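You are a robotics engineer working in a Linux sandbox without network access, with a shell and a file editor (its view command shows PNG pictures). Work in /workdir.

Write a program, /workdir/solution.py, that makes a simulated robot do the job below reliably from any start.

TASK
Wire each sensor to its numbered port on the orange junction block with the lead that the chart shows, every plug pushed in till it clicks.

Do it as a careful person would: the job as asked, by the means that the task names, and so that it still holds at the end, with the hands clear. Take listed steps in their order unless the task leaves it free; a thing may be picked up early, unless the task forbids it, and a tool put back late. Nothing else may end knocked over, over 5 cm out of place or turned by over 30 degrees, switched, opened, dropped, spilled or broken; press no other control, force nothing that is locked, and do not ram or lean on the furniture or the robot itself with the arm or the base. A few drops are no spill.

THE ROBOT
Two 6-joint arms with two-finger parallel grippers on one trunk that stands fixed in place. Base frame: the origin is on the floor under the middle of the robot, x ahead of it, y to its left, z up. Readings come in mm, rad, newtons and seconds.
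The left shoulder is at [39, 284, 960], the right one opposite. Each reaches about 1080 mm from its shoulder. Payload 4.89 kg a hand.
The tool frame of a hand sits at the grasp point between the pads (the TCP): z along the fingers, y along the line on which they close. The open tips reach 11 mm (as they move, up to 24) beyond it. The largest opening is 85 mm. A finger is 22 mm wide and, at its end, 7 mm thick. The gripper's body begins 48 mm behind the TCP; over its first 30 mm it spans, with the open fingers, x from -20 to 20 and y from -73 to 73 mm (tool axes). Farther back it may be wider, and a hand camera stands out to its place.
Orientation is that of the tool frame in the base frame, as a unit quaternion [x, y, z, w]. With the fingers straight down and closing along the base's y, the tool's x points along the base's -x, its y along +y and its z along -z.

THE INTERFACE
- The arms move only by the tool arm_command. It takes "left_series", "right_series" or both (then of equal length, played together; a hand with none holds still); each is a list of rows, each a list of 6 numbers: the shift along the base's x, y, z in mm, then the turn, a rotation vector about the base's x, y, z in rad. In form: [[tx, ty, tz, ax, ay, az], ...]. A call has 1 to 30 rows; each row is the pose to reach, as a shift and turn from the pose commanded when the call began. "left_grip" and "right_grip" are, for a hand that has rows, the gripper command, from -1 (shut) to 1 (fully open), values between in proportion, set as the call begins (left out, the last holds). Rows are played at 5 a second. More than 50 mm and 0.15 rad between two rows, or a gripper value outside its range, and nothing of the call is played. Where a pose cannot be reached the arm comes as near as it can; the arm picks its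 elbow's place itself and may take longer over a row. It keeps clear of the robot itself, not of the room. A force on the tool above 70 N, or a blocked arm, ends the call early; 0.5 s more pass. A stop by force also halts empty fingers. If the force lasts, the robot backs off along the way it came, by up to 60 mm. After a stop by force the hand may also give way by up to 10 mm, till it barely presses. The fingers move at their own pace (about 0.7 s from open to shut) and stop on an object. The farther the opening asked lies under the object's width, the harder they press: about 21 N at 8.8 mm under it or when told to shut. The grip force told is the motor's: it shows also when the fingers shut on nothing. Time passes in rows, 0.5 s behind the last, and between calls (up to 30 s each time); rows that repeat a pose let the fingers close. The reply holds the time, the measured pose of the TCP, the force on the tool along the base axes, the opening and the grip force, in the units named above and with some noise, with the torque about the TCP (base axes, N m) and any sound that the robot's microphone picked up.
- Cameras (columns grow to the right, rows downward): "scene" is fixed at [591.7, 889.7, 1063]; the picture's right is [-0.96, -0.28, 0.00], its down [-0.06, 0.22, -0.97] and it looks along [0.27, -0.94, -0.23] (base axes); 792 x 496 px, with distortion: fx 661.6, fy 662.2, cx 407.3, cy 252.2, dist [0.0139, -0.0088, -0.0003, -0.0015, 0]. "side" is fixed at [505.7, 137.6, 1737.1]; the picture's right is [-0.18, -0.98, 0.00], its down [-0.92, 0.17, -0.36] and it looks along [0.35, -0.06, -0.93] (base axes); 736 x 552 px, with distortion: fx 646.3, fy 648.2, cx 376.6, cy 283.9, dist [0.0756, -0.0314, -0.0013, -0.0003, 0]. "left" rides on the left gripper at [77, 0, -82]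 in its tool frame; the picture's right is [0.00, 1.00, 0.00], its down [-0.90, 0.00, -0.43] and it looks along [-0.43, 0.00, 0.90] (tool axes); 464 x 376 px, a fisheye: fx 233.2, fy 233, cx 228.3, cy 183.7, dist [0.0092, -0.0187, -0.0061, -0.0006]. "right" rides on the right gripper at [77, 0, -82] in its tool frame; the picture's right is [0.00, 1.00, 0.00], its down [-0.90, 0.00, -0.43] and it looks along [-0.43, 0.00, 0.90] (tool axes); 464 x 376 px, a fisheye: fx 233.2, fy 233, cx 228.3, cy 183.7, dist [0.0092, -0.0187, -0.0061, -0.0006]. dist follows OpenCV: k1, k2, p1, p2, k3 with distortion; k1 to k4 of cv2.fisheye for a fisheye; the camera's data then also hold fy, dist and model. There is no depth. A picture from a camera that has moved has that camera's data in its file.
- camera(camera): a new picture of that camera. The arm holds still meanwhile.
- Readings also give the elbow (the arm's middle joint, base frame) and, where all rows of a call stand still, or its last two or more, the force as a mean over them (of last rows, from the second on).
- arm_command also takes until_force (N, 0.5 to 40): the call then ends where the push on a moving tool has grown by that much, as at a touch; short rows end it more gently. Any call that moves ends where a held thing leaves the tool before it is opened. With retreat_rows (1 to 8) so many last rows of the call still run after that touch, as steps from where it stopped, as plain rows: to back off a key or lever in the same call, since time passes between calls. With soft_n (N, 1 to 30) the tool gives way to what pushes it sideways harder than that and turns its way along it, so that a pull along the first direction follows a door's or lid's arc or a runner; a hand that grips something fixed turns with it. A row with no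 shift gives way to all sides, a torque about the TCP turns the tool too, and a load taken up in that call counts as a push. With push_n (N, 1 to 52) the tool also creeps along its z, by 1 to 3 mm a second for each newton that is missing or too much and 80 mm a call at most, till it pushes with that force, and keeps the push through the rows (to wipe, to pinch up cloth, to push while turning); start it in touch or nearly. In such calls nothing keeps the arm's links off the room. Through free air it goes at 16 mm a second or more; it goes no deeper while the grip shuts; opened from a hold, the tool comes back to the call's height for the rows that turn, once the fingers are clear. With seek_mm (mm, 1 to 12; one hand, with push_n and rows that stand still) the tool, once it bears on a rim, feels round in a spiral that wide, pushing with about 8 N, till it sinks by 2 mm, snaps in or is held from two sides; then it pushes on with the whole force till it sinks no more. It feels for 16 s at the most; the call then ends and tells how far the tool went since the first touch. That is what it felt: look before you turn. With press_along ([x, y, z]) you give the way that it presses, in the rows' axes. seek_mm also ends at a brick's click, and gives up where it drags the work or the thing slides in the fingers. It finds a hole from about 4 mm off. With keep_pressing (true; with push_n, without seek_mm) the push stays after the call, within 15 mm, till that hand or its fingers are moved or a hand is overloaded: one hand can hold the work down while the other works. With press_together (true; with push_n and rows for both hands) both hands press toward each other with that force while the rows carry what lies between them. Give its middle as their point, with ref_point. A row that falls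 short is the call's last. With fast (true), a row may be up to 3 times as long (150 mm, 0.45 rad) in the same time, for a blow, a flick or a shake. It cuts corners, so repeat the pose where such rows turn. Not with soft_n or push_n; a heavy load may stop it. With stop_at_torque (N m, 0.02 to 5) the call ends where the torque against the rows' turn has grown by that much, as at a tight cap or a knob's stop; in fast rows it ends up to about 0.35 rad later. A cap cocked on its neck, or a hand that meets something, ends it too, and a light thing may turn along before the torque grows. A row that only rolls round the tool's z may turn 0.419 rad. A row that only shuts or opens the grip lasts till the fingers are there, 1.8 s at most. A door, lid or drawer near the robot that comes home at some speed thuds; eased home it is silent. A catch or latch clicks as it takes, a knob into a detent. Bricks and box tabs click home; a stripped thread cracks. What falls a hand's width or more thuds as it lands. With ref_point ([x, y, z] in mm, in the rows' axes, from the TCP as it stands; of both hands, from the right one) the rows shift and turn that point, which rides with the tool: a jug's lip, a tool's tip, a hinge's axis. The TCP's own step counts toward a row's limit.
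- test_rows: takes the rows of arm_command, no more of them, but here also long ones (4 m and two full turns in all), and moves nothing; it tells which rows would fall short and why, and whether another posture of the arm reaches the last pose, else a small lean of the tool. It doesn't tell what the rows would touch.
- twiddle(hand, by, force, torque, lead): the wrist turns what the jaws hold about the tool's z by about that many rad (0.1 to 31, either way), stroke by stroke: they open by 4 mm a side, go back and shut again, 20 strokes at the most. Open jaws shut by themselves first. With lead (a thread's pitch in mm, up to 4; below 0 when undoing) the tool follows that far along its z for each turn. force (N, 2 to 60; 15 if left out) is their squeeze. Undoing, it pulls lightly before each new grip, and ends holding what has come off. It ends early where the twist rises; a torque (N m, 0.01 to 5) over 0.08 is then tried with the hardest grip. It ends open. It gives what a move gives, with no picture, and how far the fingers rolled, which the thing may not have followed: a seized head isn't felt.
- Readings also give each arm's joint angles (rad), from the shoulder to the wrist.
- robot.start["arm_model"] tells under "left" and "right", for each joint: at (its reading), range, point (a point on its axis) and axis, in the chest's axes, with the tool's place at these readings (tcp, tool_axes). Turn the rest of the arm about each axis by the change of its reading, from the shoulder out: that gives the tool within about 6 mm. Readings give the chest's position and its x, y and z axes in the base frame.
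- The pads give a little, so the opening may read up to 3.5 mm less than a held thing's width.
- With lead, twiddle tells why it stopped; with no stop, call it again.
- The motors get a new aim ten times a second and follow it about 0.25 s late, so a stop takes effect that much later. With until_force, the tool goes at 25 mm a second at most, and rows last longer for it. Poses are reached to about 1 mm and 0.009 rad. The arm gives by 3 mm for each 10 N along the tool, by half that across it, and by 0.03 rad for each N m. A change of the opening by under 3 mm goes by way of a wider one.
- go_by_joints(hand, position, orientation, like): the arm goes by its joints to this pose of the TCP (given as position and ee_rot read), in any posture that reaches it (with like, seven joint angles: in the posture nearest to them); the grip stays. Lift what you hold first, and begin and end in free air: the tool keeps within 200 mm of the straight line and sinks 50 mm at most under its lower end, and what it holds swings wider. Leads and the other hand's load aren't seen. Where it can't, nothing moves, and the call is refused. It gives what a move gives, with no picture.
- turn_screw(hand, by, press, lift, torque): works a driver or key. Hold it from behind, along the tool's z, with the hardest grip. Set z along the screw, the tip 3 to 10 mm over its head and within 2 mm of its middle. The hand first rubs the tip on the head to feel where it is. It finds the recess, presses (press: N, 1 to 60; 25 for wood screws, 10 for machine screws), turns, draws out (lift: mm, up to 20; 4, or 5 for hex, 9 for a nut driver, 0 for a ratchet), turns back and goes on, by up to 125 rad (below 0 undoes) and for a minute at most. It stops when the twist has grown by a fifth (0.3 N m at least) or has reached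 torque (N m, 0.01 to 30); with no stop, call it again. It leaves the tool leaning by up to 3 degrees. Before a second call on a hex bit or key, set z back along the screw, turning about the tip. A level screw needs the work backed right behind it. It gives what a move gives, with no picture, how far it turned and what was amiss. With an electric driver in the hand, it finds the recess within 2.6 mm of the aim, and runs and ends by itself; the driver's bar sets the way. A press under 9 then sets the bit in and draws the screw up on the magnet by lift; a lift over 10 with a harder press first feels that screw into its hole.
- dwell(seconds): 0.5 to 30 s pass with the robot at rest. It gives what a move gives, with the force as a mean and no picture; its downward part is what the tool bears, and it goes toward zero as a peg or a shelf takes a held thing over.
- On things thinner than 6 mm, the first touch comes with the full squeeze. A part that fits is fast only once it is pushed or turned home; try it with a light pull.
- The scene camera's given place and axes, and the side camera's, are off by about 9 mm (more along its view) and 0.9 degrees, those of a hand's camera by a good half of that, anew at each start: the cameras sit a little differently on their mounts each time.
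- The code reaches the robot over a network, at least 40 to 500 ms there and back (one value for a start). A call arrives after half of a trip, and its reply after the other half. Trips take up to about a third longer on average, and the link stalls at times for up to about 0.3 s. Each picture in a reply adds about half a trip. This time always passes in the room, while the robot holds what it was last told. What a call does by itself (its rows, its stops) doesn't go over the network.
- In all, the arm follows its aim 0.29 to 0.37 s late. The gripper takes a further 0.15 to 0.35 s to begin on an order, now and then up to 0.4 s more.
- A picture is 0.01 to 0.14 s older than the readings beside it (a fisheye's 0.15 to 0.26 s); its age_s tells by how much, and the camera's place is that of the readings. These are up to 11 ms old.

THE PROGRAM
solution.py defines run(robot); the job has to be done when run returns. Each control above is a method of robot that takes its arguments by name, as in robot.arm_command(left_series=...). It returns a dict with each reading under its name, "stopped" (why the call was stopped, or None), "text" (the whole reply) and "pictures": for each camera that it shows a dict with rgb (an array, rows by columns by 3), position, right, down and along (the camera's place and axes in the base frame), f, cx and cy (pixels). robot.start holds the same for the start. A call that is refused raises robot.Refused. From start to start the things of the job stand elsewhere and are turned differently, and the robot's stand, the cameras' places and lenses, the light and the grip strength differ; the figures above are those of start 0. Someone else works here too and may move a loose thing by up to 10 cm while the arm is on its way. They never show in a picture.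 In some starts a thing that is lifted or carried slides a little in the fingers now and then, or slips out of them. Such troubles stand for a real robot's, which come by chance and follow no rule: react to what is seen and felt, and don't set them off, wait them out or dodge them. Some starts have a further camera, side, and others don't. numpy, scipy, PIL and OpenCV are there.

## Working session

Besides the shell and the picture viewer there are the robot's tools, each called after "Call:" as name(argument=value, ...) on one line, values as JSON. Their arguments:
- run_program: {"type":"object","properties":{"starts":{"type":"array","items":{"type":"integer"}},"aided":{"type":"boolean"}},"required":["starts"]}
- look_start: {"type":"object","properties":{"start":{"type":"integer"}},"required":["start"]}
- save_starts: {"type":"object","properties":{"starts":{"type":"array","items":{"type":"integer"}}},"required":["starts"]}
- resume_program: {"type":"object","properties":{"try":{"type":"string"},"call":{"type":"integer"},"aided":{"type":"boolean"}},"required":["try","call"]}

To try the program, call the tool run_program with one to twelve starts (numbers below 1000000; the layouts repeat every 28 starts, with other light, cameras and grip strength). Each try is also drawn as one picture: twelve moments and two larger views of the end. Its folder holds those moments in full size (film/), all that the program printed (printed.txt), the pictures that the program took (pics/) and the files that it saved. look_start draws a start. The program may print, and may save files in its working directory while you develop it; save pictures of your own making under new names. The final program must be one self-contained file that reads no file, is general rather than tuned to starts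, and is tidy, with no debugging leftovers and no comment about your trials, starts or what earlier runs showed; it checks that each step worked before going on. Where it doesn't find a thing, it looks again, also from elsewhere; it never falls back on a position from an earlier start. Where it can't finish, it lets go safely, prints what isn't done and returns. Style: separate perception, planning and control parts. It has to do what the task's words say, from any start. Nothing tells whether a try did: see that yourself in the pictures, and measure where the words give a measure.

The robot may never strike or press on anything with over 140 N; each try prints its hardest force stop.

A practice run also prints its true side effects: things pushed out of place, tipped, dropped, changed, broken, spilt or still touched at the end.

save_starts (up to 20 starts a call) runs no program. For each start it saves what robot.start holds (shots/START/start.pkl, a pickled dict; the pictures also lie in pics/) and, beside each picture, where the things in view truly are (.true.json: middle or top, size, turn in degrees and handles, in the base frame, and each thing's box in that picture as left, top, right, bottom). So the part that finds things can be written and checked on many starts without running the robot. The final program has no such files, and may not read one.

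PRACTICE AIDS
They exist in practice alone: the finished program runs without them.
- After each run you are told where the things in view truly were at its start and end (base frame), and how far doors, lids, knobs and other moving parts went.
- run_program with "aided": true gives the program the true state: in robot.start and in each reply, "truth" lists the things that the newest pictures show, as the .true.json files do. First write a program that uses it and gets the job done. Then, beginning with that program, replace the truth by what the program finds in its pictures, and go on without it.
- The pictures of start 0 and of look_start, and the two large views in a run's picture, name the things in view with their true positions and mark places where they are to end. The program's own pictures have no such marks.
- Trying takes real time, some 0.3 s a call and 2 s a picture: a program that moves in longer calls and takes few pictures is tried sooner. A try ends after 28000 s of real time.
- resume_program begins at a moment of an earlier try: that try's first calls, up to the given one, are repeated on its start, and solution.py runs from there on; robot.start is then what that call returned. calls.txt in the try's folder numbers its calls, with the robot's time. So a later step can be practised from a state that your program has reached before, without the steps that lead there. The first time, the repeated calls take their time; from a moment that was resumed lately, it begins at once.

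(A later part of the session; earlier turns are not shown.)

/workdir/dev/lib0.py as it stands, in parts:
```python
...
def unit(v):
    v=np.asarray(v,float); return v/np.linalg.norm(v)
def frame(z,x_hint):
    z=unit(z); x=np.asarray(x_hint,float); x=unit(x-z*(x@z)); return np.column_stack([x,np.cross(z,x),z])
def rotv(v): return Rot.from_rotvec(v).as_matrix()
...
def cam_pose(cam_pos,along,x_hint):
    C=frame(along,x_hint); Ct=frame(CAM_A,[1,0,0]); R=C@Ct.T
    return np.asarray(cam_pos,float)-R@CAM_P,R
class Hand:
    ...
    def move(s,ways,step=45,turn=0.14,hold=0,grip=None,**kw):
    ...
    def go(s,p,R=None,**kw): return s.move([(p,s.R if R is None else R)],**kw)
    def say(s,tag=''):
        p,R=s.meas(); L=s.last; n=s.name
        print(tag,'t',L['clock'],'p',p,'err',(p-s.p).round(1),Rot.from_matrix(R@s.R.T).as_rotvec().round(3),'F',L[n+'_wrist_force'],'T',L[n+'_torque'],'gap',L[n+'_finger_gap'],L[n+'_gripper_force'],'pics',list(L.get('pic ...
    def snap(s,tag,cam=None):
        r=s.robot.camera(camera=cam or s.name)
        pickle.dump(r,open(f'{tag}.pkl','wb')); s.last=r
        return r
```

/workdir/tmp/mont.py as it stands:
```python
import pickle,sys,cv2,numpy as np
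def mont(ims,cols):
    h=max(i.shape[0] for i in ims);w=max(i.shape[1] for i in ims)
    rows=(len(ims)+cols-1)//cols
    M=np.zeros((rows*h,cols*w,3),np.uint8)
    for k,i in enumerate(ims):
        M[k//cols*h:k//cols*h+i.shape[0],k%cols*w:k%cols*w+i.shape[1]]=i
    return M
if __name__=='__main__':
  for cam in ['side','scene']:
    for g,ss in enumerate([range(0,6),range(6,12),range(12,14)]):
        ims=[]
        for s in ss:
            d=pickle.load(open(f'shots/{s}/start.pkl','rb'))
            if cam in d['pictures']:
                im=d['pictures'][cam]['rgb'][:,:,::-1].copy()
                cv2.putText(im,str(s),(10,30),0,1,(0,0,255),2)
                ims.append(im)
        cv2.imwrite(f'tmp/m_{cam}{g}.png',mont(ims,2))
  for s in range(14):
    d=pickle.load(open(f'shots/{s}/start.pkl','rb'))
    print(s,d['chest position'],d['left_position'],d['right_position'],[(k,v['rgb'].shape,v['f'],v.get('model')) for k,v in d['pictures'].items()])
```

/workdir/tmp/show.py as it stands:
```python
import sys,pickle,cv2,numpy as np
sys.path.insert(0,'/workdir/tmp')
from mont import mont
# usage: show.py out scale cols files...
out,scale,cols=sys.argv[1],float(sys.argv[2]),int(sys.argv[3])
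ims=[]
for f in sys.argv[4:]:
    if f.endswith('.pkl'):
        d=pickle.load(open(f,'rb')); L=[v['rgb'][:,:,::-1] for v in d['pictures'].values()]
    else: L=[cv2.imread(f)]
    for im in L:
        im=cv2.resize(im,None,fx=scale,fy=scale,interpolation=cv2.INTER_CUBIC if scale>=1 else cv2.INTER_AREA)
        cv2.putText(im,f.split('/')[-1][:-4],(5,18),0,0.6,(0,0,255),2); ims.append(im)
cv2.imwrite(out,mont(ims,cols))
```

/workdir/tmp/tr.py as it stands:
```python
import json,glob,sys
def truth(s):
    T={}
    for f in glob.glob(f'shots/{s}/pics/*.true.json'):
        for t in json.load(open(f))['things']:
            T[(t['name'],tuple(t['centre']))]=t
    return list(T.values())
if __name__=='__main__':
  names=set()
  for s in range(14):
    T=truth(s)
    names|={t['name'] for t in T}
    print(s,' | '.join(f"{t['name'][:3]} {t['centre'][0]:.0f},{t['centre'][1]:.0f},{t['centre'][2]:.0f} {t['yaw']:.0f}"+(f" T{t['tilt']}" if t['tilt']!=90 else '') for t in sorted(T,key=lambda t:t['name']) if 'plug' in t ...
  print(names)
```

View /workdir/tmp/v.png

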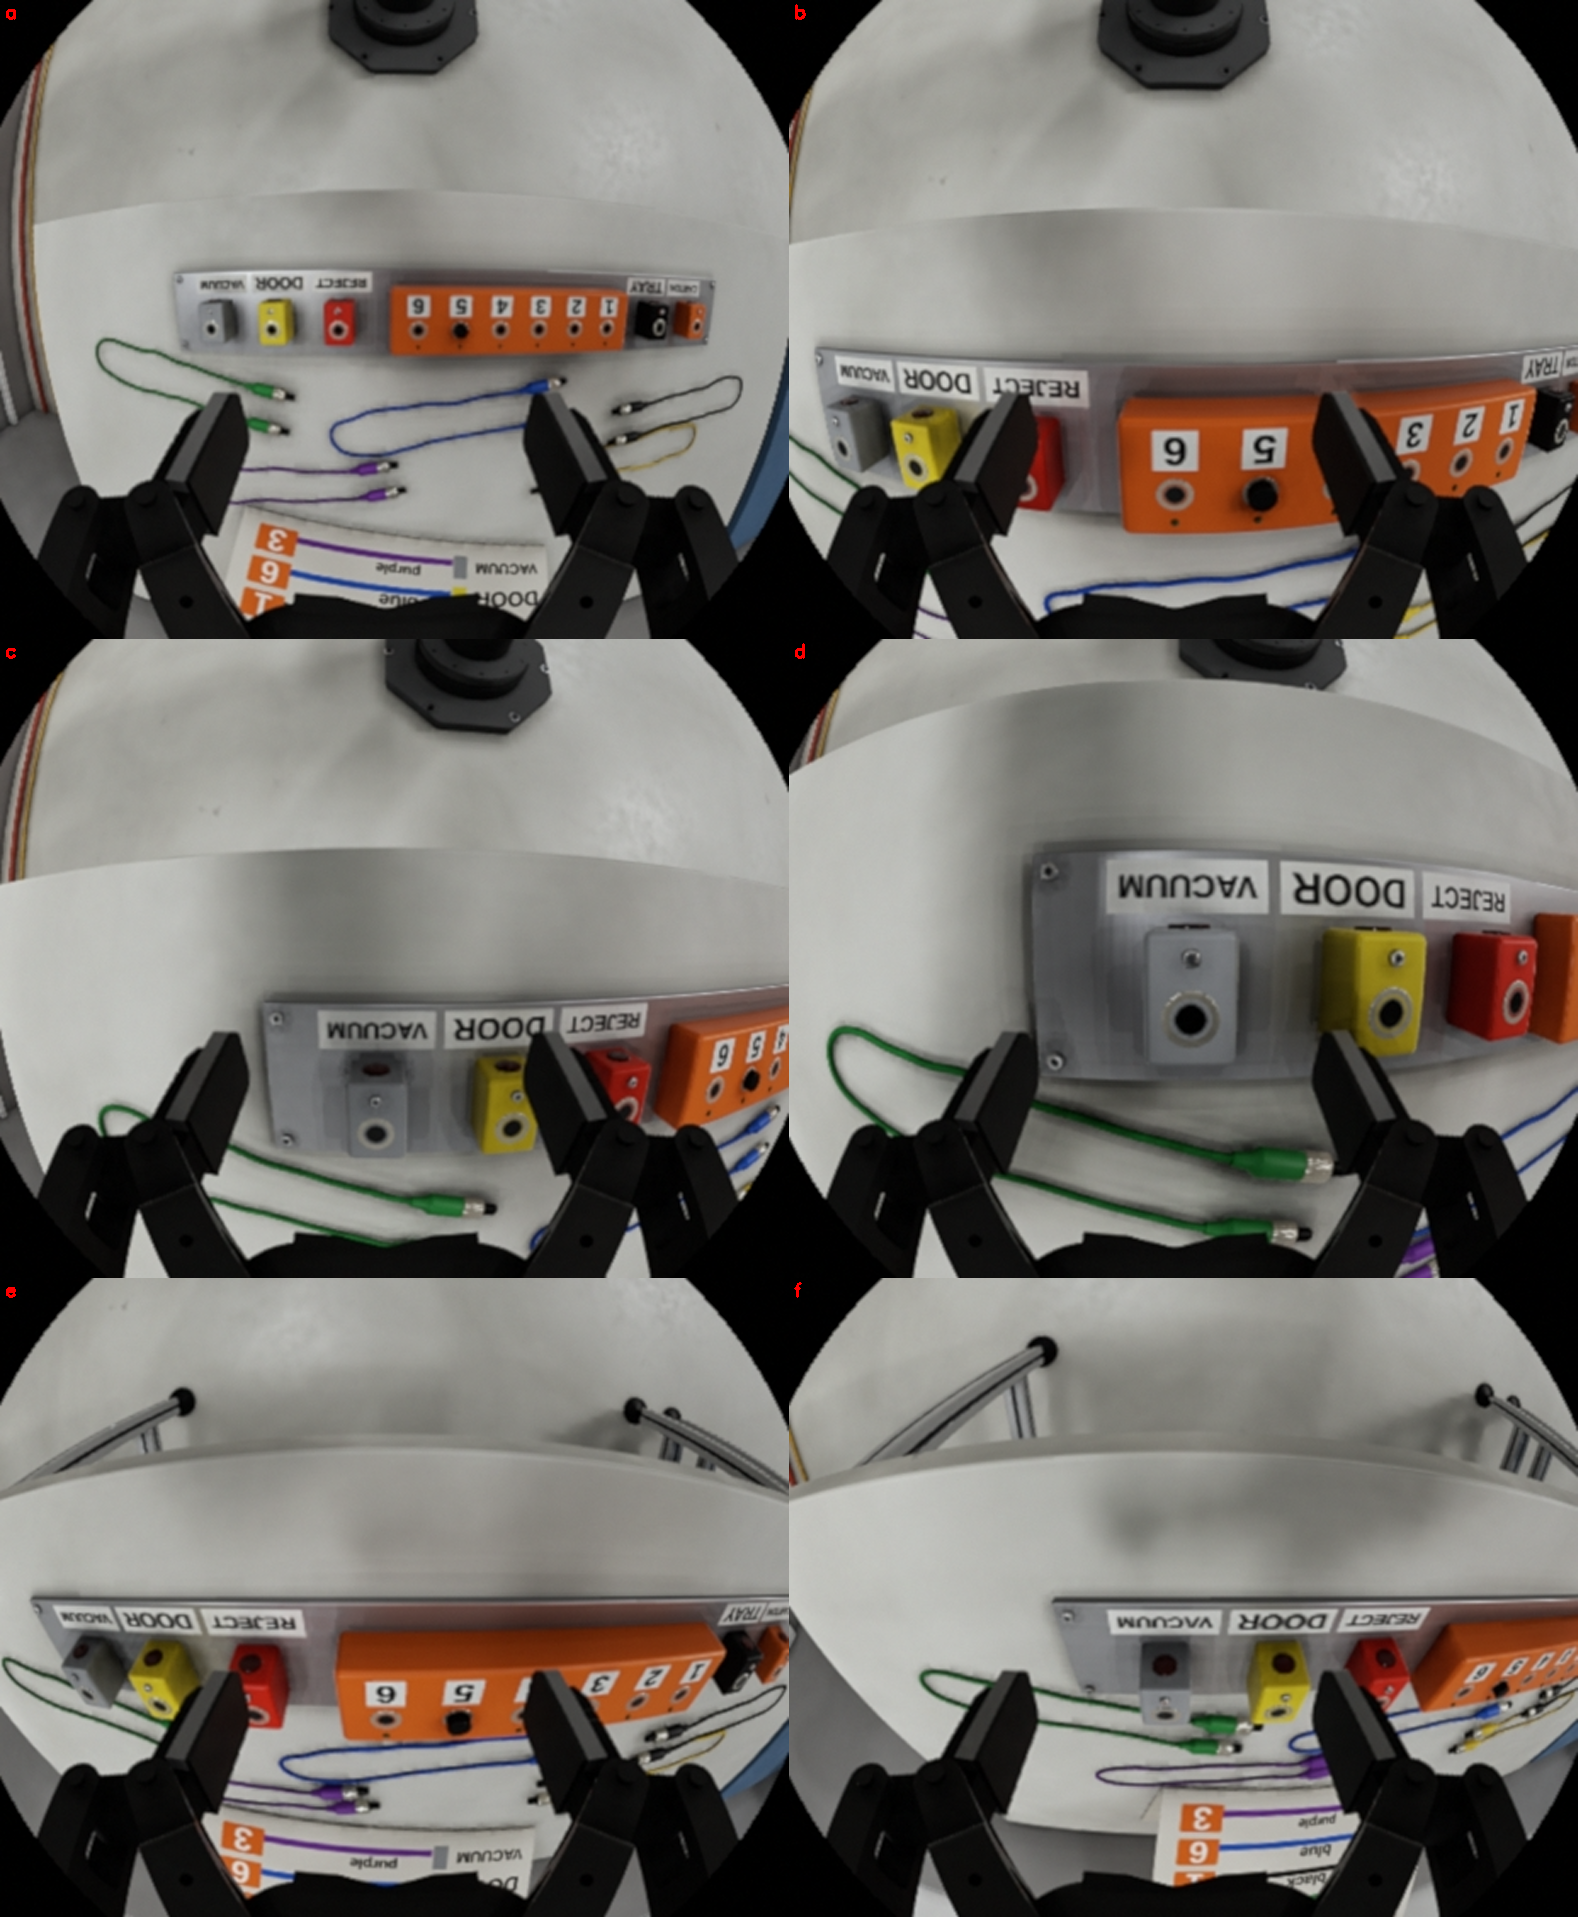

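```bash
cd /workdir; cat > dev/kin.py <<'E'
import numpy as np, pickle
from scipy.spatial.transform import Rotation as Rot
def fk(m,q):
    R=np.eye(3);t=np.zeros(3);pts=[]
    for i in range(7):
        a=np.array(m['axis'][i]);p=np.array(m['point'][i])
        pts.append((R@p+t,R@a))
        if np.linalg.norm(a)<.5: continue
        Ri=Rot.from_rotvec(a/np.linalg.norm(a)*(q[i]-m['at'][i])).as_matrix()
        t=R@(p-Ri@p)+t; R=R@Ri
    return R@np.array(m['tcp'])+t, R@np.array(m['tool_axes']).T, pts
if __name__=='__main__':
    np.set_printoptions(precision=3,suppress=True)
    for s in [0,7]:
      S=pickle.load(open(f'shots/{s}/start.pkl','rb'))
      for h in ['left','right']:
        m=S['arm_model'][h]
        p,R,pts=fk(m,np.zeros(7))
        print(h,p,R.T.round(3).tolist()); [print('  ',a.round(1),b.round(3)) for a,b in pts]
    S=pickle.load(open(f'shots/0/start.pkl','rb'))
    p,R,_=fk(S['arm_model']['right'],[0.115, 0.379, 0.0, 1.789, 2.498, 1.604, 0.105]);print(p+[0,0,960],Rot.from_matrix(R).as_quat())
E
python3 dev/kin.py; python3 -c "
import pickle,cv2,numpy as np
d=pickle.load(open('runs/002_start0/d.pkl','rb'))['pictures']['right']
print({k:v for k,v in d.items() if k!='rgb'})
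im=d['rgb'][:,:,::-1]
a=cv2.resize(im[280:370,235:345],None,fx=7,fy=7,interpolation=cv2.INTER_CUBIC)
b=cv2.resize(im[165:255,190:280],None,fx=7,fy=7,interpolation=cv2.INTER_CUBIC)
cv2.imwrite('tmp/v.png',np.hstack([a,b]))"
```

```text
left [159.811  43.9   817.034] [[-1.0, 0.0, -0.0], [0.0, -0.0, -1.0], [-0.0, -1.0, 0.0]]
   [ 60. 420.   0.] [ 0.  0. -1.]
   [ 60. 282.   0.] [0. 1. 0.]
   [ 60. 282.   0.] [0. 0. 0.]
   [ 60. 413. 425.] [ 0.  1. -0.]
   [ 59.9 413.  817. ] [-0. -1. -0.]
   [ 59.9 286.  817. ] [ 1. -0. -0.]
   [159.8 186.  817. ] [ 0.  1. -0.]
right [159.924 -43.932 816.914] [[-1.0, -0.0, 0.0], [0.0, 0.0, 1.0], [-0.0, 1.0, -0.0]]
   [  60. -420.    0.] [0. 0. 1.]
   [  60. -282.    0.] [-0.  1.  0.]
   [  60. -282.    0.] [0. 0. 0.]
   [  60. -413.  425.] [-0.  1. -0.]
   [  60. -413.  817.] [ 0. -1.  0.]
   [  60. -286.  817.] [-1. -0.  0.]
   [ 160.  -186.   816.9] [-0.  1. -0.]
left [160.076  44.049 817.073] [[-1.0, 0.0, 0.0], [-0.0, 0.0, -1.0], [-0.0, -1.0, -0.0]]
   [ 60. 420.   0.] [ 0.  0. -1.]
   [ 60. 282.   0.] [0. 1. 0.]
   [ 60. 282.   0.] [0. 0. 0.]
   [ 60. 413. 425.] [ 0.  1. -0.]
   [ 60.1 413.  817.1] [-0. -1. -0.]
   [ 60.1 286.  817.1] [ 1. -0. -0.]
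   [160.1 186.  817.1] [0. 1. 0.]
right [160.088 -43.935 817.081] [[-1.0, 0.0, 0.0], [0.0, 0.0, 1.0], [0.0, 1.0, -0.0]]
   [  60. -420.    0.] [0. 0. 1.]
   [  60. -282.    0.] [0. 1. 0.]
   [  60. -282.    0.] [0. 0. 0.]
   [  60. -413.  425.] [0. 1. 0.]
   [  60.1 -413.   817.1] [-0. -1.  0.]
   [  60.  -286.   817.1] [-1.  0.  0.]
   [ 160.1 -186.   817. ] [ 0.  1. -0.]
[ 695.566 -219.761  937.907] [-0.002  0.986  0.002  0.165]
{'position': array([ 769.4, -230.6,  896.4]), 'right': array([-0.001 ,  1.    , -0.0011]), 'down': array([0.9951, 0.0011, 0.0989]), 'along': array([ 0.0989, -0.001 , -0.9951]), 'f': 233.2, 'cx': 228.3, 'cy': 183.7, 'fy': 233.0, 'dist': array([ 0.0092, -0.0187, -0.0061, -0.0006]), 'model': 'fisheye', 'age_s': 0.187}
```

View /workdir/tmp/v.png

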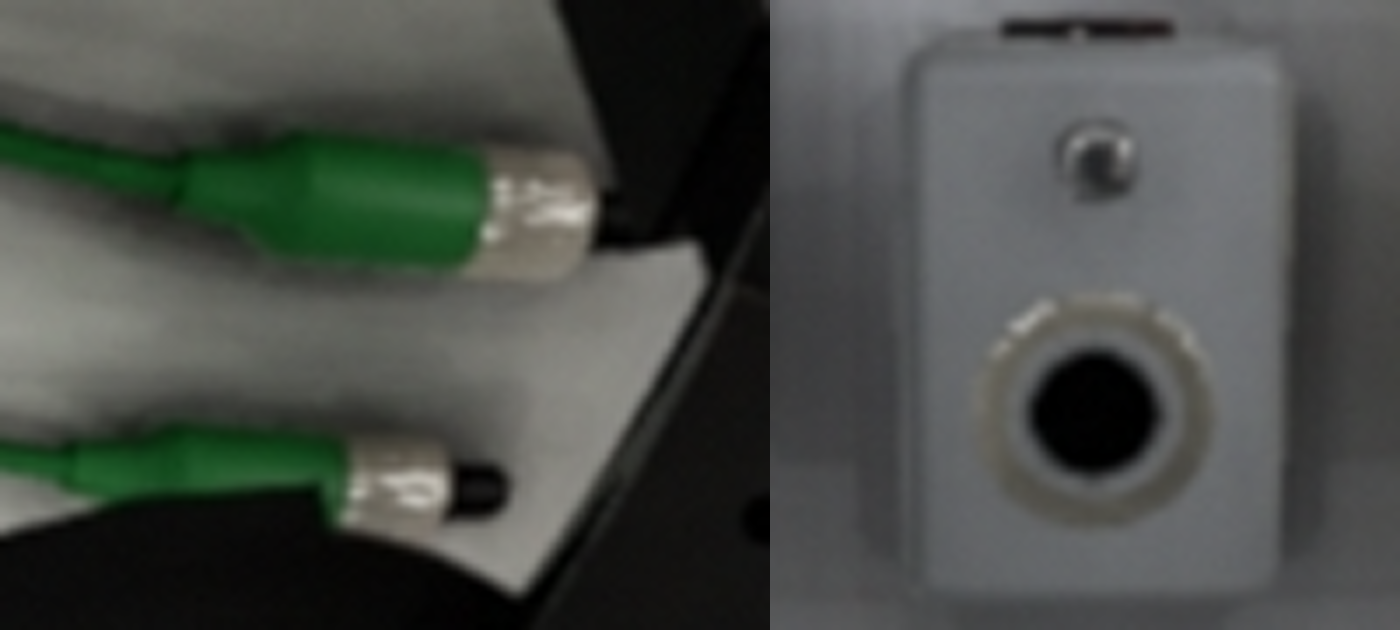

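```bash
cd /workdir; cat >> dev/lib0.py <<'E'
def ik(side,p,R):
    sg=1 if side=='right' else -1
    B=np.array([60.,-420*sg,960]); z=R[:,2]; W=np.asarray(p,float)-242*z-B
    d=np.hypot(W[0],W[1])
    if d<140: return None
    a=np.arctan2(W[1],W[0])-sg*np.arcsin(134/d)
    u=np.array([np.cos(a),np.sin(a),0]); v=np.array([-u[1],u[0],0])
    e=unit(np.cross(z,v)); P=W-100*e; r,h=P@u,P[2]
    c=(r*r+h*h-425**2-392**2)/(2*425*392)
    if abs(c)>1: return None
    q4=np.arccos(c); q2=np.arctan2(r,h)-np.arctan2(392*np.sin(q4),425+392*c)
    q5=q2+q4-np.arctan2(-e[2],e@u); q6=np.arccos(sg*z@v)
    q7=np.arctan2(np.cross(-e,R[:,0])@z*sg,-e@R[:,0])
    return np.array([a*sg,q2,0,q4,q5,q6,q7])
class Cam:
    def __init__(s,d):
        s.rgb=d['rgb']; s.p=np.array(d['position'],float)
        M=np.column_stack([d['right'],d['down'],d['along']]); U,_,V=np.linalg.svd(M); s.R=U@V
        s.f=np.array([d['f'],d.get('fy',d['f'])]); s.c=np.array([d['cx'],d['cy']]); s.k=np.array(d['dist']); s.fish=d['model']=='fisheye'
    def proj(s,X):
        Y=(np.asarray(X,float)-s.p)@s.R
        r=np.hypot(Y[...,0],Y[...,1])+1e-12
        if s.fish:
            t=np.arctan2(r,Y[...,2]); t2=t*t; td=t*(1+t2*(s.k[0]+t2*(s.k[1]+t2*(s.k[2]+t2*s.k[3]))))
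        else:
            t=r/Y[...,2]; td=t*(1+s.k[0]*t*t+s.k[1]*t**4)
        return Y[...,:2]*(td/r)[...,None]*s.f+s.c
    def ray(s,uv):
        m=(np.asarray(uv,float)-s.c)/s.f; td=np.hypot(m[...,0],m[...,1])+1e-12; t=td.copy()
        for _ in range(12):
            t2=t*t; t=td/(1+t2*(s.k[0]+t2*(s.k[1]+t2*(s.k[2]+t2*s.k[3]))))
        d=np.concatenate([m*(np.sin(t)/td)[...,None],np.cos(t)[...,None]],-1)
        return d@s.R.T
    def onz(s,uv,z):
        d=s.ray(uv); return s.p+d*((z-s.p[2])/d[...,2])[...,None]
def tri(obs):
    A=np.zeros((3,3));b=np.zeros(3)
    for c,uv in obs:
        d=c.ray(uv);M=np.eye(3)-np.outer(d,d);A+=M;b+=M@c.p
    X=np.linalg.solve(A,b); return X,[ (c.proj(X)-uv).round(1) for c,uv in obs]
E
cat > tmp/t1.py <<'E'
import sys; sys.path.insert(0,'dev')
from lib0 import *
np.set_printoptions(precision=2,suppress=True)
print(ik('right',[695.5,-220.1,938.3],Rot.from_quat([-0.002, 0.986, 0.002, 0.165]).as_matrix()))
print(ik('left',[449.8, 398.9, 1099.4],Rot.from_quat([0,1,0,0]).as_matrix()))
print(ik('right',*cam_pose([800,0,1130],[0.1,0,-1],[-1,0,0])))
C={k:Cam(pickle.load(open(f'runs/002_start0/{k}.pkl','rb'))['pictures']['right']) for k in 'abcdef'}
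off={'a':(0,0),'b':(789,0),'c':(0,639),'d':(789,639),'e':(0,1278),'f':(789,1278)}
def pt(k,x,y,r):
    u,v=(x-off[k][0])/1.7,(y-off[k][1])/1.7
    g=C[k].rgb.astype(float).max(2)
    yy,xx=np.mgrid[:g.shape[0],:g.shape[1]]
    for _ in range(4):
        m=np.hypot(xx-u,yy-v)<r; th=(g[m].min()+np.percentile(g[m],80))/2
        w=np.clip(th-g,0,None)*m; u,v=(w*xx).sum()/w.sum(),(w*yy).sum()/w.sum()
    return C[k],np.array([u,v])
for n,o in {'vac':[('a',211,329,4),('c',375,1134,9),('d',1190,1019,13)],'door':[('a',272,330,5),('b',915,467,7),('c',512,1128,8),('d',1391,1013,11)],'rej':[('a',338,330,5),('d',1516,1002,7)],'p6':[('a',418,330,5),('b',1174,495,9),('c',715,1090,5),('e',385,1720,6)],'p2':[('a',574,329,4),('b',1461,463,5)],'p1':[('a',607,328,4),('b',1504,451,5)]}.items():
    print(n,*tri([pt(*x) for x in o]))
for x,y in [(211,329),(272,330),(338,330),(418,330),(460,331),(501,330),(539,329),(574,329),(607,328),(659,327),(698,326)]:
    c,uv=pt('a',x,y,4); print(c.onz(uv,775))
c=C['d']
for x,y in [(180,178),(250,185),(300,193),(480,210),(597,218),(75,465),(345,480),(445,487),(510,490)]:
    print(c.onz([235+(x+.5)/7-.5,280+(y+.5)/7-.5],747))
for x,y in [(1031,412),(1160,412),(1013,412),(1180,412),(975,412),(1215,412),(915,300),(1295,300),(1100,45),(1100,595)]:
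    print(c.onz([190+(x-770+.5)/7-.5,165+(y+.5)/7-.5],778))
E
python3 tmp/t1.py
```

```text
[0.11 0.38 0.   1.79 2.5  1.6  0.1 ]
[-0.3  -0.3   0.    1.93  1.63  1.57 -0.3 ]
None
vac [ 799.44 -227.42  787.73] [array([ 0.2, -0.2]), array([0.1, 0.6]), array([-0.7, -0.1])]
door [ 800.17 -163.04  786.01] [array([0.4, 0.1]), array([-0.5, -0.6]), array([0. , 0.4]), array([-0.3,  0.3])]
rej [800.16 -98.72 785.78] [array([ 0. , -0.1]), array([0. , 0.1])]
p6 [800.87 -22.9  783.9 ] [array([0.6, 0.1]), array([-0.7, -1.1]), array([-0.3,  0.2]), array([-0.1,  0.6])]
p2 [799.4  134.18 788.08] [array([ 0.2, -0.2]), array([-0.3,  0.3])]
p1 [799.47 173.66 787.85] [array([ 0.1, -0.2]), array([-0.2,  0.3])]
[ 803.04 -234.11  775.  ]
[ 802.81 -167.15  775.  ]
[ 802.95 -100.2   775.  ]
[802.9  -23.22 775.  ]
[803.52  18.16 775.  ]
[802.93  58.86 775.  ]
[803.    99.75 775.  ]
[802.99 140.71 775.  ]
[802.99 181.55 775.  ]
[803.48 258.34 775.  ]
[803.1 324.3 775. ]
[ 876.53 -206.46  747.  ]
[ 878.02 -198.64  747.  ]
[ 879.63 -192.9   747.  ]
[ 884.58 -171.3   747.  ]
[ 888.17 -156.11  747.  ]
[ 922.36 -216.24  747.  ]
[ 928.91 -181.99  747.  ]
[ 932.89 -168.18  747.  ]
[ 935.6  -158.77  747.  ]
[ 802.11 -231.45  778.  ]
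[ 802.13 -221.78  778.  ]
[ 802.11 -232.8   778.  ]
[ 802.15 -220.27  778.  ]
[ 802.13 -235.65  778.  ]
[ 802.17 -217.63  778.  ]
[ 793.55 -240.04  778.  ]
[ 793.59 -211.8   778.  ]
[ 774.67 -226.45  778.  ]
[ 816.92 -226.14  778.  ]
```

```bash
cd /workdir; cat >> dev/lib0.py <<'E'
def grasp_pose(tip,a,phi=45,rho=0,yaw=0,back=32,table=740,clear=1.0):
    a=unit([a[0],a[1],0]); c=np.asarray(tip,float)-a*back
    a=rotv([0,0,np.radians(yaw)])@a
    f=np.radians(phi); z=a*np.cos(f)+np.array([0,0,-np.sin(f)])
    R=rotv(a*np.radians(rho))@frame(z,a)
    h=7-clear
    ct=np.array([-11+h/np.cos(f)/2,0,23.5-h/np.sin(f)/2])
    return c-R@ct,R,ct
def plugs_from_truth(T):
    out=[]
    for t in T:
        if 'plug' in t['name']:
            col=t['name'].split()[0]; c=np.array(t['centre'])
            L=[l for l in T if l['name']==col+' lead'][0]
            cs=np.array(L['corners']); k=np.argmin(np.abs(np.linalg.norm(cs-c,axis=1)-27.5))
            a=unit(c-cs[k]); y=np.radians(t['yaw']); b=np.array([np.sin(y),-np.cos(y),0])
            if abs(a@b)>0.99: a=b*np.sign(a@b)
            out.append((col,c+27.5*a,a))
    return out
E
cat > tmp/t2.py <<'E'
import sys; sys.path.insert(0,'dev'); sys.path.insert(0,'tmp')
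from lib0 import *
from tr import truth
for phi in [60,45,35]:
  print('phi',phi)
  for s in range(14):
    o=[]
    for col,tip,a in sorted(plugs_from_truth(truth(s)),key=lambda t:(t[0],t[1][0])):
        best=None
        for side in ['left','right']:
          for rho in [0,-5,5,-10,10]:
            for yaw in range(-60,61,5):
                p,R,_=grasp_pose(tip,a,phi,rho,yaw); q=ik(side,p,R)
                if q is not None and q[3]>0.25 and abs(q[6])<3:
                    c=abs(rho)*.5+abs(yaw)
                    if best is None or c<best[0]: best=(c,side[0],abs(rho),abs(yaw))
        o.append(f'{col[:3]}:'+('--' if best is None else f'{best[1]}{best[2]}/{best[3]}') if best is None or best[0]>0 else '.')
    print(s,*o)
E
python3 tmp/t2.py
cat > dev/e2.py <<'E'
def run(robot):
    h=Hand(robot,'right'); l=Hand(robot,'left')
    l.go([450,500,1100])
    P=plugs_from_truth(robot.start['truth'])
    col,tip,a=sorted([p for p in P if p[0]=='blue'],key=lambda p:p[1][0])[1]
    p,R,ct=grasp_pose(tip,a,45,clear=1.5)
    print(ik('right',p,R))
    col,tip,a=sorted([p for p in P if p[0]=='green'],key=lambda p:p[1][0])[0]
    p,R,ct=grasp_pose(tip,a,45,clear=1.5)
    h.move([(p+[0,0,200],R),(p+[0,0,50],R)],grip=36,hold=1); h.say('pre'); h.snap('a_pre')
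    h.go(p,step=10,hold=2); h.say('down'); h.snap('b_down')
    h.go(p,grip=0,hold=3); h.say('shut'); h.snap('c_shut'); h.snap('c_scene','scene')
    h.go(p+[0,0,120],step=25,hold=2); h.say('lift'); h.snap('d_lift')
    Ri=frame([1,0,-1],[0,0,-1]); at=unit([1,0,1]); tt=ct+32*at
    S=np.array([800.,57,781])
    h.move([(S+[0,0,80]-Ri@tt,Ri),(S+[0,0,15]-Ri@tt,Ri)],step=30,hold=2); h.say('over'); h.snap('e_over'); h.snap('e_scene','scene'); h.snap('e_side','side')
    r=h.go(h.p+[0,0,-25],step=3,until_force=4); h.say('touch'); h.snap('f_touch')
    r=h.go(h.p,hold=4,push_n=20,seek_mm=6,press_along=[0,0,-1]); h.say('seek'); print(r['text']); h.snap('g_seek')
    h.go(h.p,grip=30,hold=2); h.say('open'); h.snap('h_open')
    h.go(h.p-Ri[:,2]*80); h.say('back'); h.snap('i_back'); h.snap('i_scene','scene'); r=h.snap('i_side','side')
    print([t for t in r['truth'] if 'green' in t['name']])
E
sed -i "s/pickle.dump(r,open(f'{tag}.pkl','wb')); s.last=r/pickle.dump({**s.last,**r},open(f'{tag}.pkl','wb'))/" dev/lib0.py
cat dev/lib0.py dev/e2.py > solution.py
```

```text
phi 60
0 . . blu:l5/0 blu:l10/10 . . pur:r10/5 pur:r10/30 . yel:l10/5
1 . . . . . . . . yel:l5/0 yel:l10/5
2 . . . . . . . pur:r5/0 . .
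3 . . blu:r5/0 . . . . . . yel:l10/0
4 . . . . . . pur:r10/0 pur:r10/20 yel:l10/0 yel:l10/15
5 . . . . . . . pur:r5/0 yel:l5/0 yel:l10/25
6 . . . . . . pur:r5/0 pur:l10/25 . .
7 . . . . . . . . . yel:l10/5
8 . bla:l10/0 . blu:r5/0 . . pur:r10/0 pur:r10/20 yel:r10/15 yel:r10/55
9 . . . blu:r5/0 . gre:r10/0 pur:r10/0 pur:r10/20 . yel:l10/0
10 . . . blu:l5/0 . . . pur:r10/10 . yel:l5/0
11 . . . . . . . . . yel:l10/0
12 bla:l5/0 bla:l10/5 . . . . . . yel:l10/10 yel:--
13 . . . . . . . pur:r5/0 . yel:l10/0
phi 45
0 . . . blu:r10/10 . . pur:r10/5 pur:r10/25 . yel:l10/5
1 . . . . . . . . yel:l5/5 yel:l10/15
2 . . . . . . . pur:r5/0 . .
3 . . blu:r10/5 . . . . pur:r5/0 . yel:l10/0
4 . . . . . . pur:r5/0 pur:r10/15 yel:l10/0 yel:l10/15
5 . . . . . . . . . yel:l10/5
6 . . . . . . . pur:r10/10 . .
7 . . . . . . . . yel:l10/0 yel:l10/10
8 . bla:l10/0 . blu:r5/0 . . pur:r10/10 pur:r10/20 yel:r10/15 yel:r10/40
9 . . . . gre:r10/0 gre:r10/10 pur:r10/5 pur:r10/20 . yel:l5/0
10 . bla:l5/0 . blu:r10/0 . . . pur:r10/5 . .
11 . . . . . . . . . yel:l10/5
12 bla:l10/5 bla:l10/15 . . . . . . yel:l5/0 yel:l10/20
13 . . . blu:r5/0 . . . pur:r5/0 . yel:l10/0
phi 35
0 . . . blu:r0/15 . . pur:r10/5 pur:r0/30 . yel:l0/10
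1 . . . . . . . . yel:l0/15 yel:l5/20
2 . . . . . . . pur:r5/0 . .
3 . . blu:r5/10 . . . . pur:r5/0 . yel:l0/5
4 . . . . . . pur:r5/0 pur:r0/20 yel:l5/5 yel:l10/15
5 . . . . . . . . . yel:l5/10
6 . . . . . . . pur:r10/10 . .
7 . . . . . . . . yel:l5/5 yel:l0/20
8 bla:l5/0 bla:l10/5 . blu:r5/0 . . pur:r0/20 pur:r0/30 yel:l0/15 yel:r0/45
9 . . . . gre:r5/10 gre:r10/15 pur:r0/15 pur:r10/20 . .
10 . bla:l10/0 . blu:r5/0 . . . pur:r10/5 . .
11 . . . . . . . . . yel:l10/5
12 bla:l10/10 bla:l5/20 . . . . . . yel:l5/0 yel:l0/25
13 . . . blu:r10/0 . gre:r5/0 . pur:r5/0 . yel:l10/0
```

Call:
run_program(starts=[0], aided=true)

```text
start 0: the program ran to its end; ended at 36 s after 25 calls; force stops 0; side effects: none; picture: runs/003_start0/film.png
truly, at the start (base frame, mm): yellow lead middle [986.0, 301.0, 743.0]; yellow plug middle [974.0, 156.0, 747.0], turned -178.0 degrees; yellow plug middle [1019.0, 160.0, 747.0], turned -177.0 degrees; green lead middle [868.0, -322.0, 743.0]; green plug middle [879.0, -177.0, 747.0], turned 165.0 degrees; green plug middle [923.0, -187.0, 747.0], turned 165.0 degrees; black lead middle [922.0, 400.0, 743.0]; black plug middle [913.0, 256.0, 747.0], turned -177.0 degrees; black plug middle [957.0, 260.0, 747.0], turned -176.0 degrees; blue lead middle [921.0, -10.0, 743.0]; blue plug middle [873.0, 127.0, 747.0], turned -172.0 degrees; blue plug middle [918.0, 135.0, 747.0], turned -172.0 degrees; purple lead middle [1012.0, -200.0, 743.0]; purple plug middle [974.0, -64.0, 747.0], turned -172.0 degrees; purple plug middle [1012.0, -54.0, 747.0], turned -168.0 degrees
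truly, at the end (base frame, mm): yellow lead middle [986.0, 301.0, 743.0]; yellow plug middle [974.0, 156.0, 747.0], turned -178.0 degrees; yellow plug middle [1019.0, 160.0, 747.0], turned -177.0 degrees; green lead middle [825.0, -100.0, 798.0]; green plug middle [799.0, 60.0, 797.0], turned 0.0 degrees; green plug middle [968.0, -157.0, 747.0], turned 146.0 degrees; black lead middle [922.0, 400.0, 743.0]; black plug middle [913.0, 256.0, 747.0], turned -177.0 degrees; black plug middle [957.0, 260.0, 747.0], turned -176.0 degrees; blue lead middle [921.0, -10.0, 743.0]; blue plug middle [873.0, 127.0, 747.0], turned -172.0 degrees; blue plug middle [918.0, 135.0, 747.0], turned -172.0 degrees; purple lead middle [1013.0, -200.0, 743.0]; purple plug middle [974.0, -64.0, 747.0], turned -172.0 degrees; purple plug middle [1012.0, -54.0, 747.0], turned -168.0 degrees
ap 14.6 20.4 pics []
over t 21.0 p [781.7  57.5 836.1] err [ 0.6  0.5 -0.7] [-0.003  0.001 -0.003] F [0.9, -0.9, 0.3] T [0.02, 0.02, -0.01] gap 14.4 20.5 pics []
stopped stopped in row 9 (right hand): the force on the tool changed by as much as was asked; the commanded pose now lies on the row's line, as far along as the tool got
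touch t 24.2 p [781.6  57.4 819.9] err [0. 0. 0.] [0. 0. 0.] F [0.8, -0.7, 2.0] T [0.01, -0.05, -0.01] gap 14.4 20.9 pics []
stopped stopped in row 5 (right hand): it sank and bears again, or is held from two sides; the commanded pose is now the measured one
seek t 30.8 p [778.9  59.9 808.1] err [0. 0. 0.] [0. 0. 0.] F [1.7, 0.2, 1.6] T [0.0, -0.03, 0.01] gap 14.4 21.2 pics []
clock: 30.8
left_position: [449.3, 499.2, 1099.2]
left_ee_rot: [0.0, 1.0, 0.0, 0.0]
left_wrist_force: [-0.6, -0.2, 1.2]
left_mean force: [-0.05, 0.05, -0.04]
left_torque: [-0.01, 0.0, -0.03]
left_finger_gap: 85.3
left_gripper_force: 0.2
left_joint angles: [-0.545, -0.279, 0.0, 1.92, 1.641, 1.571, -0.546]
left_elbow: [-36.5, 354.9, 1367.8]
right_position: [778.9, 59.9, 808.1]
right_ee_rot: [0.002, 0.916, -0.002, 0.4]
right_wrist_force: [1.7, 0.2, 1.6]
right_mean force: [-0.41, -0.6, 7.82]
right_torque: [0.0, -0.03, 0.01]
right_finger_gap: 14.4
right_gripper_force: 21.2
right_joint angles: [0.541, 1.019, 0.0, 1.339, 3.101, 1.963, 0.391]
right_elbow: [365.2, -228.2, 1184.8]
right joints allow a turn about the tool's z of: [2.618, -3.316]
the right tool went since the first touch: [-2.1, 2.5, -11.7]
chest position: [0.1, -0.1, 960.1]
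chest axes: [[1.0, 0.0, 0.0001], [0.0, 1.0, 0.0], [-0.0001, 0.0, 1.0]]
heard: snap
stopped in row 5 (right hand): it sank and bears again, or is held from two sides; the commanded pose is now the measured one
open t 33.3 p [779.1  60.  808.3] err [0.2 0.1 0.2] [-0.002  0.007 -0.001] F [-0.1, -0.4, -0.6] T [0.04, 0.0, -0.01] gap 30.3 0.1 pics []
back t 34.8 p [723.6  59.7 863.7] err [ 1.3 -0.2 -1. ] [-0.002  0.004 -0.001] F [0.4, 0.6, -0.9] T [0.0, -0.01, -0.01] gap 30.3 0.0 pics []
[{'name': 'green lead', 'centre': [825.0, -100.0, 798.0], 'corners': [[894.0, -204.0, 758.0], [952.0, -179.0, 747.0], [799.0, 60.0, 824.0], [799.0, 60.0, 829.0]], 'top_z': 858.0}, {'name': 'green plug', 'centre': [799.0, 60.0, 797.0], 'size': [14.0, 14.0, 55.0], 'yaw': 0.0, 'tilt': 2, 'foot_top_z': [769.0, 824.0]}, {'name': 'green plug', 'centre': [968.0, -157.0, 747.0], 'size': [14.0, 14.0, 55.0], 'yaw': 146.0, 'tilt': 90, 'foot_top_z': [737.0, 757.0]}]
```

```bash
cd /workdir; head -8 runs/003_start0/printed.txt; R=runs/003_start0; python3 tmp/show.py tmp/v.png 1 3 $R/{a_pre,b_down,c_shut,d_lift,e_over,f_touch,g_seek,h_open,i_back}.pkl; python3 tmp/show.py tmp/v2.png 1 2 $R/{e_scene,e_side,i_scene,i_side}.pkl
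```

```text
None
pre t 6.9 p [ 875.1 -189.1  815.9] err [-0.4  0.8  0. ] [ 0.    -0.003 -0.002] F [0.0, 0.1, 0.1] T [-0.01, 0.02, -0.03] gap 35.8 0.1 pics []
down t 9.4 p [ 875.2 -189.1  766.5] err [-0.3  0.8  0.6] [ 0.    -0.003 -0.002] F [0.5, 0.6, -0.3] T [0.03, -0.03, 0.02] gap 35.8 0.0 pics []
shut t 11.8 p [ 875.2 -189.1  766.8] err [-0.3  0.8  0.9] [ 0.    -0.003 -0.002] F [-0.6, -0.6, 0.8] T [0.03, 0.01, 0.01] gap 14.6 20.2 pics []
lift t 14.6 p [ 875.5 -189.1  886.6] err [-0.   0.8  0.7] [ 0.    -0.003 -0.002] F [1.6, -0.3, -1.0] T [0.02, -0.01, 0.01] gap 14.6 20.4 pics []
over t 21.0 p [781.7  57.5 836.1] err [ 0.6  0.5 -0.7] [-0.003  0.001 -0.003] F [0.9, -0.9, 0.3] T [0.02, 0.02, -0.01] gap 14.4 20.5 pics []
stopped stopped in row 9 (right hand): the force on the tool changed by as much as was asked; the commanded pose now lies on the row's line, as far along as the tool got
touch t 24.2 p [781.6  57.4 819.9] err [0. 0. 0.] [0. 0. 0.] F [0.8, -0.7, 2.0] T [0.01, -0.05, -0.01] gap 14.4 20.9 pics []
```

View /workdir/tmp/v.png

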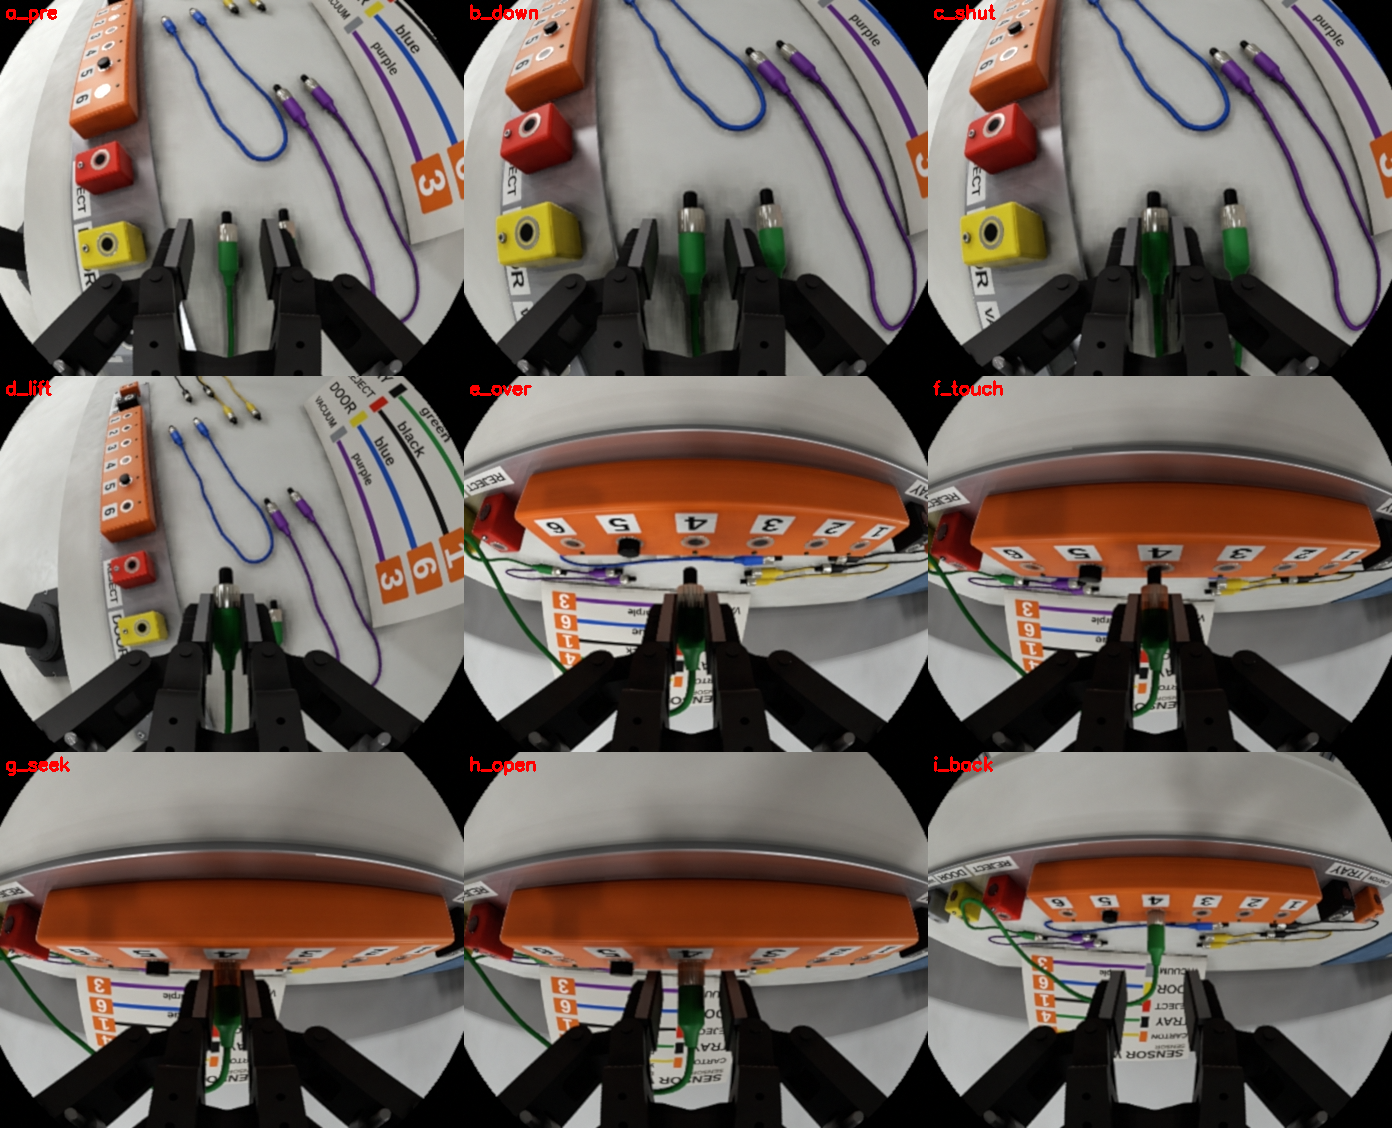

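View /workdir/tmp/v2.png

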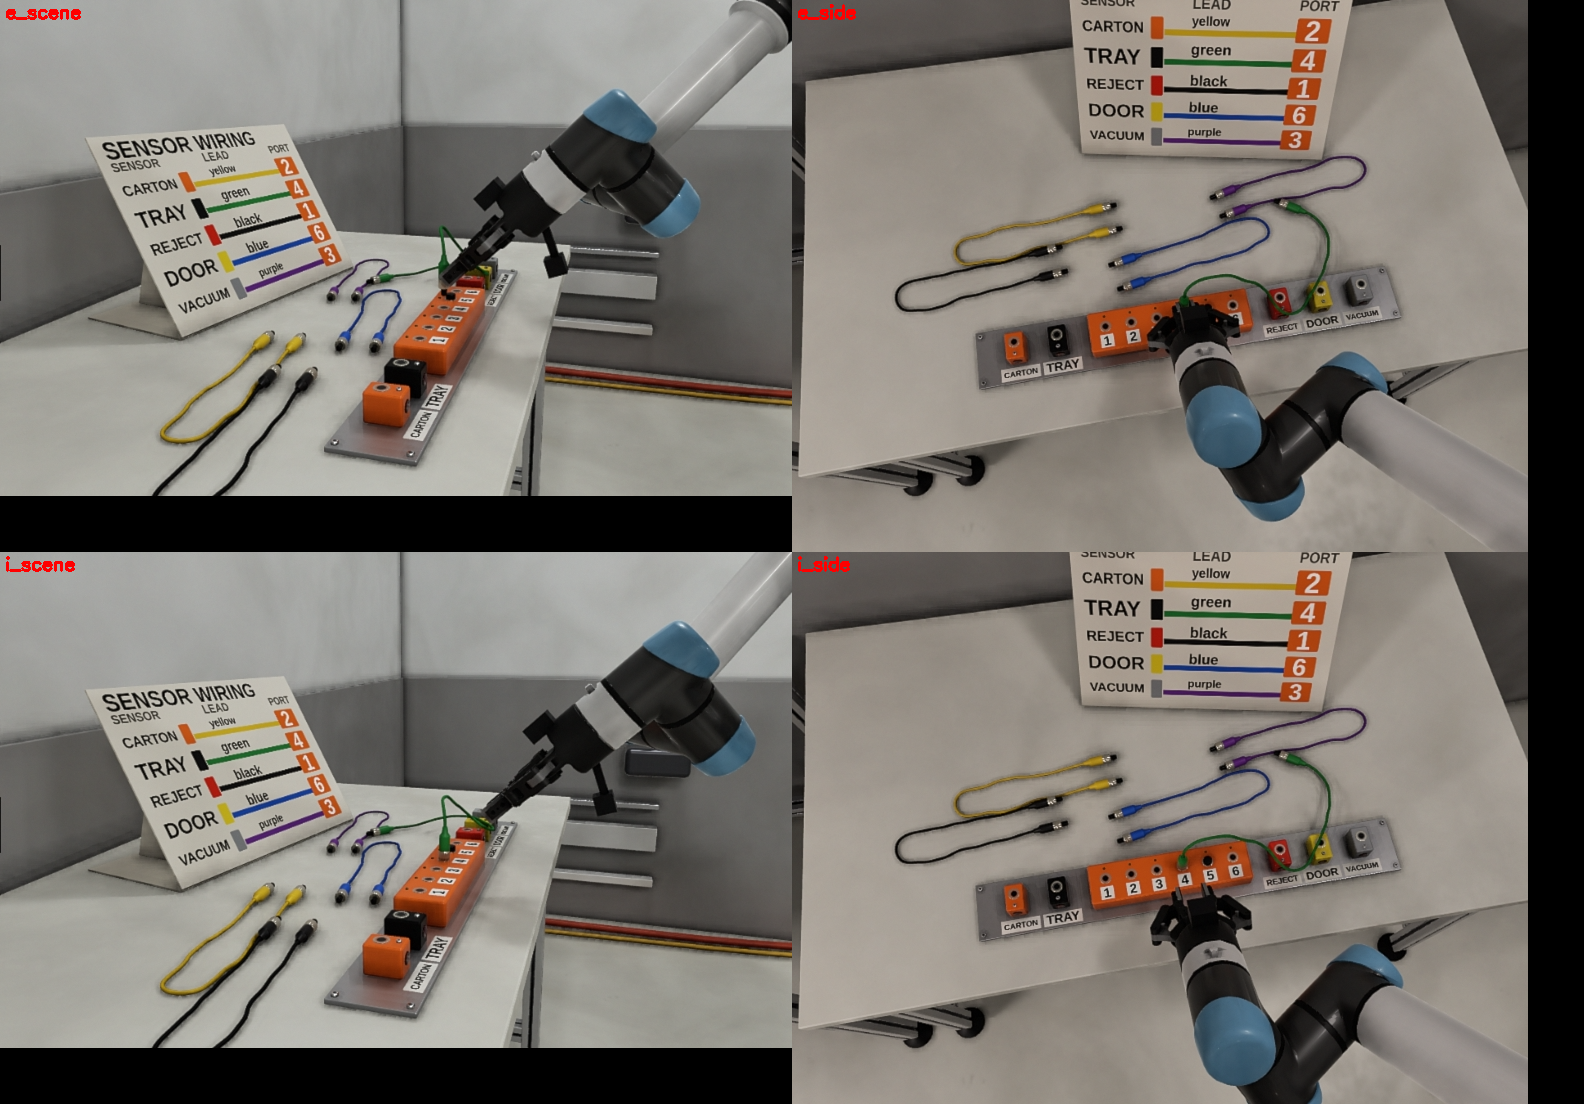

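```bash
cd /workdir; cat > dev/e3.py <<'E'
def run(robot):
    h=Hand(robot,'right'); l=Hand(robot,'left')
    D=frame([0,0,-1],[-1,0,0])
    h.go([600,-100,950],D,hold=2,grip=28)
    p,R=cam_pose([600,150,1040],[0,-1,0.0],[0,0,-1]); print(ik('left',p,R))
    l.go(p,R,hold=2); l.say(); h.last=l.last
    h.snap('side28','left')
    h.go(h.p,rotv([0,0,np.pi/2])@D,hold=2); h.snap('back28','left')
    h.go(h.p,grip=85,hold=4); h.snap('back85','left'); h.snap('own85')
    h.go(h.p,grip=14,hold=4); h.snap('back14','left'); h.snap('own14')
    h.go(h.p,grip=0,hold=4); h.snap('own0')
    h.move([(h.p,D),(h.p,rotv([0,0,-np.pi/2])@D)],grip=28,hold=2); h.snap('front28','left'); h.snap('own28')
E
cat dev/lib0.py dev/e3.py > solution.py
```

```text
(no output)
```

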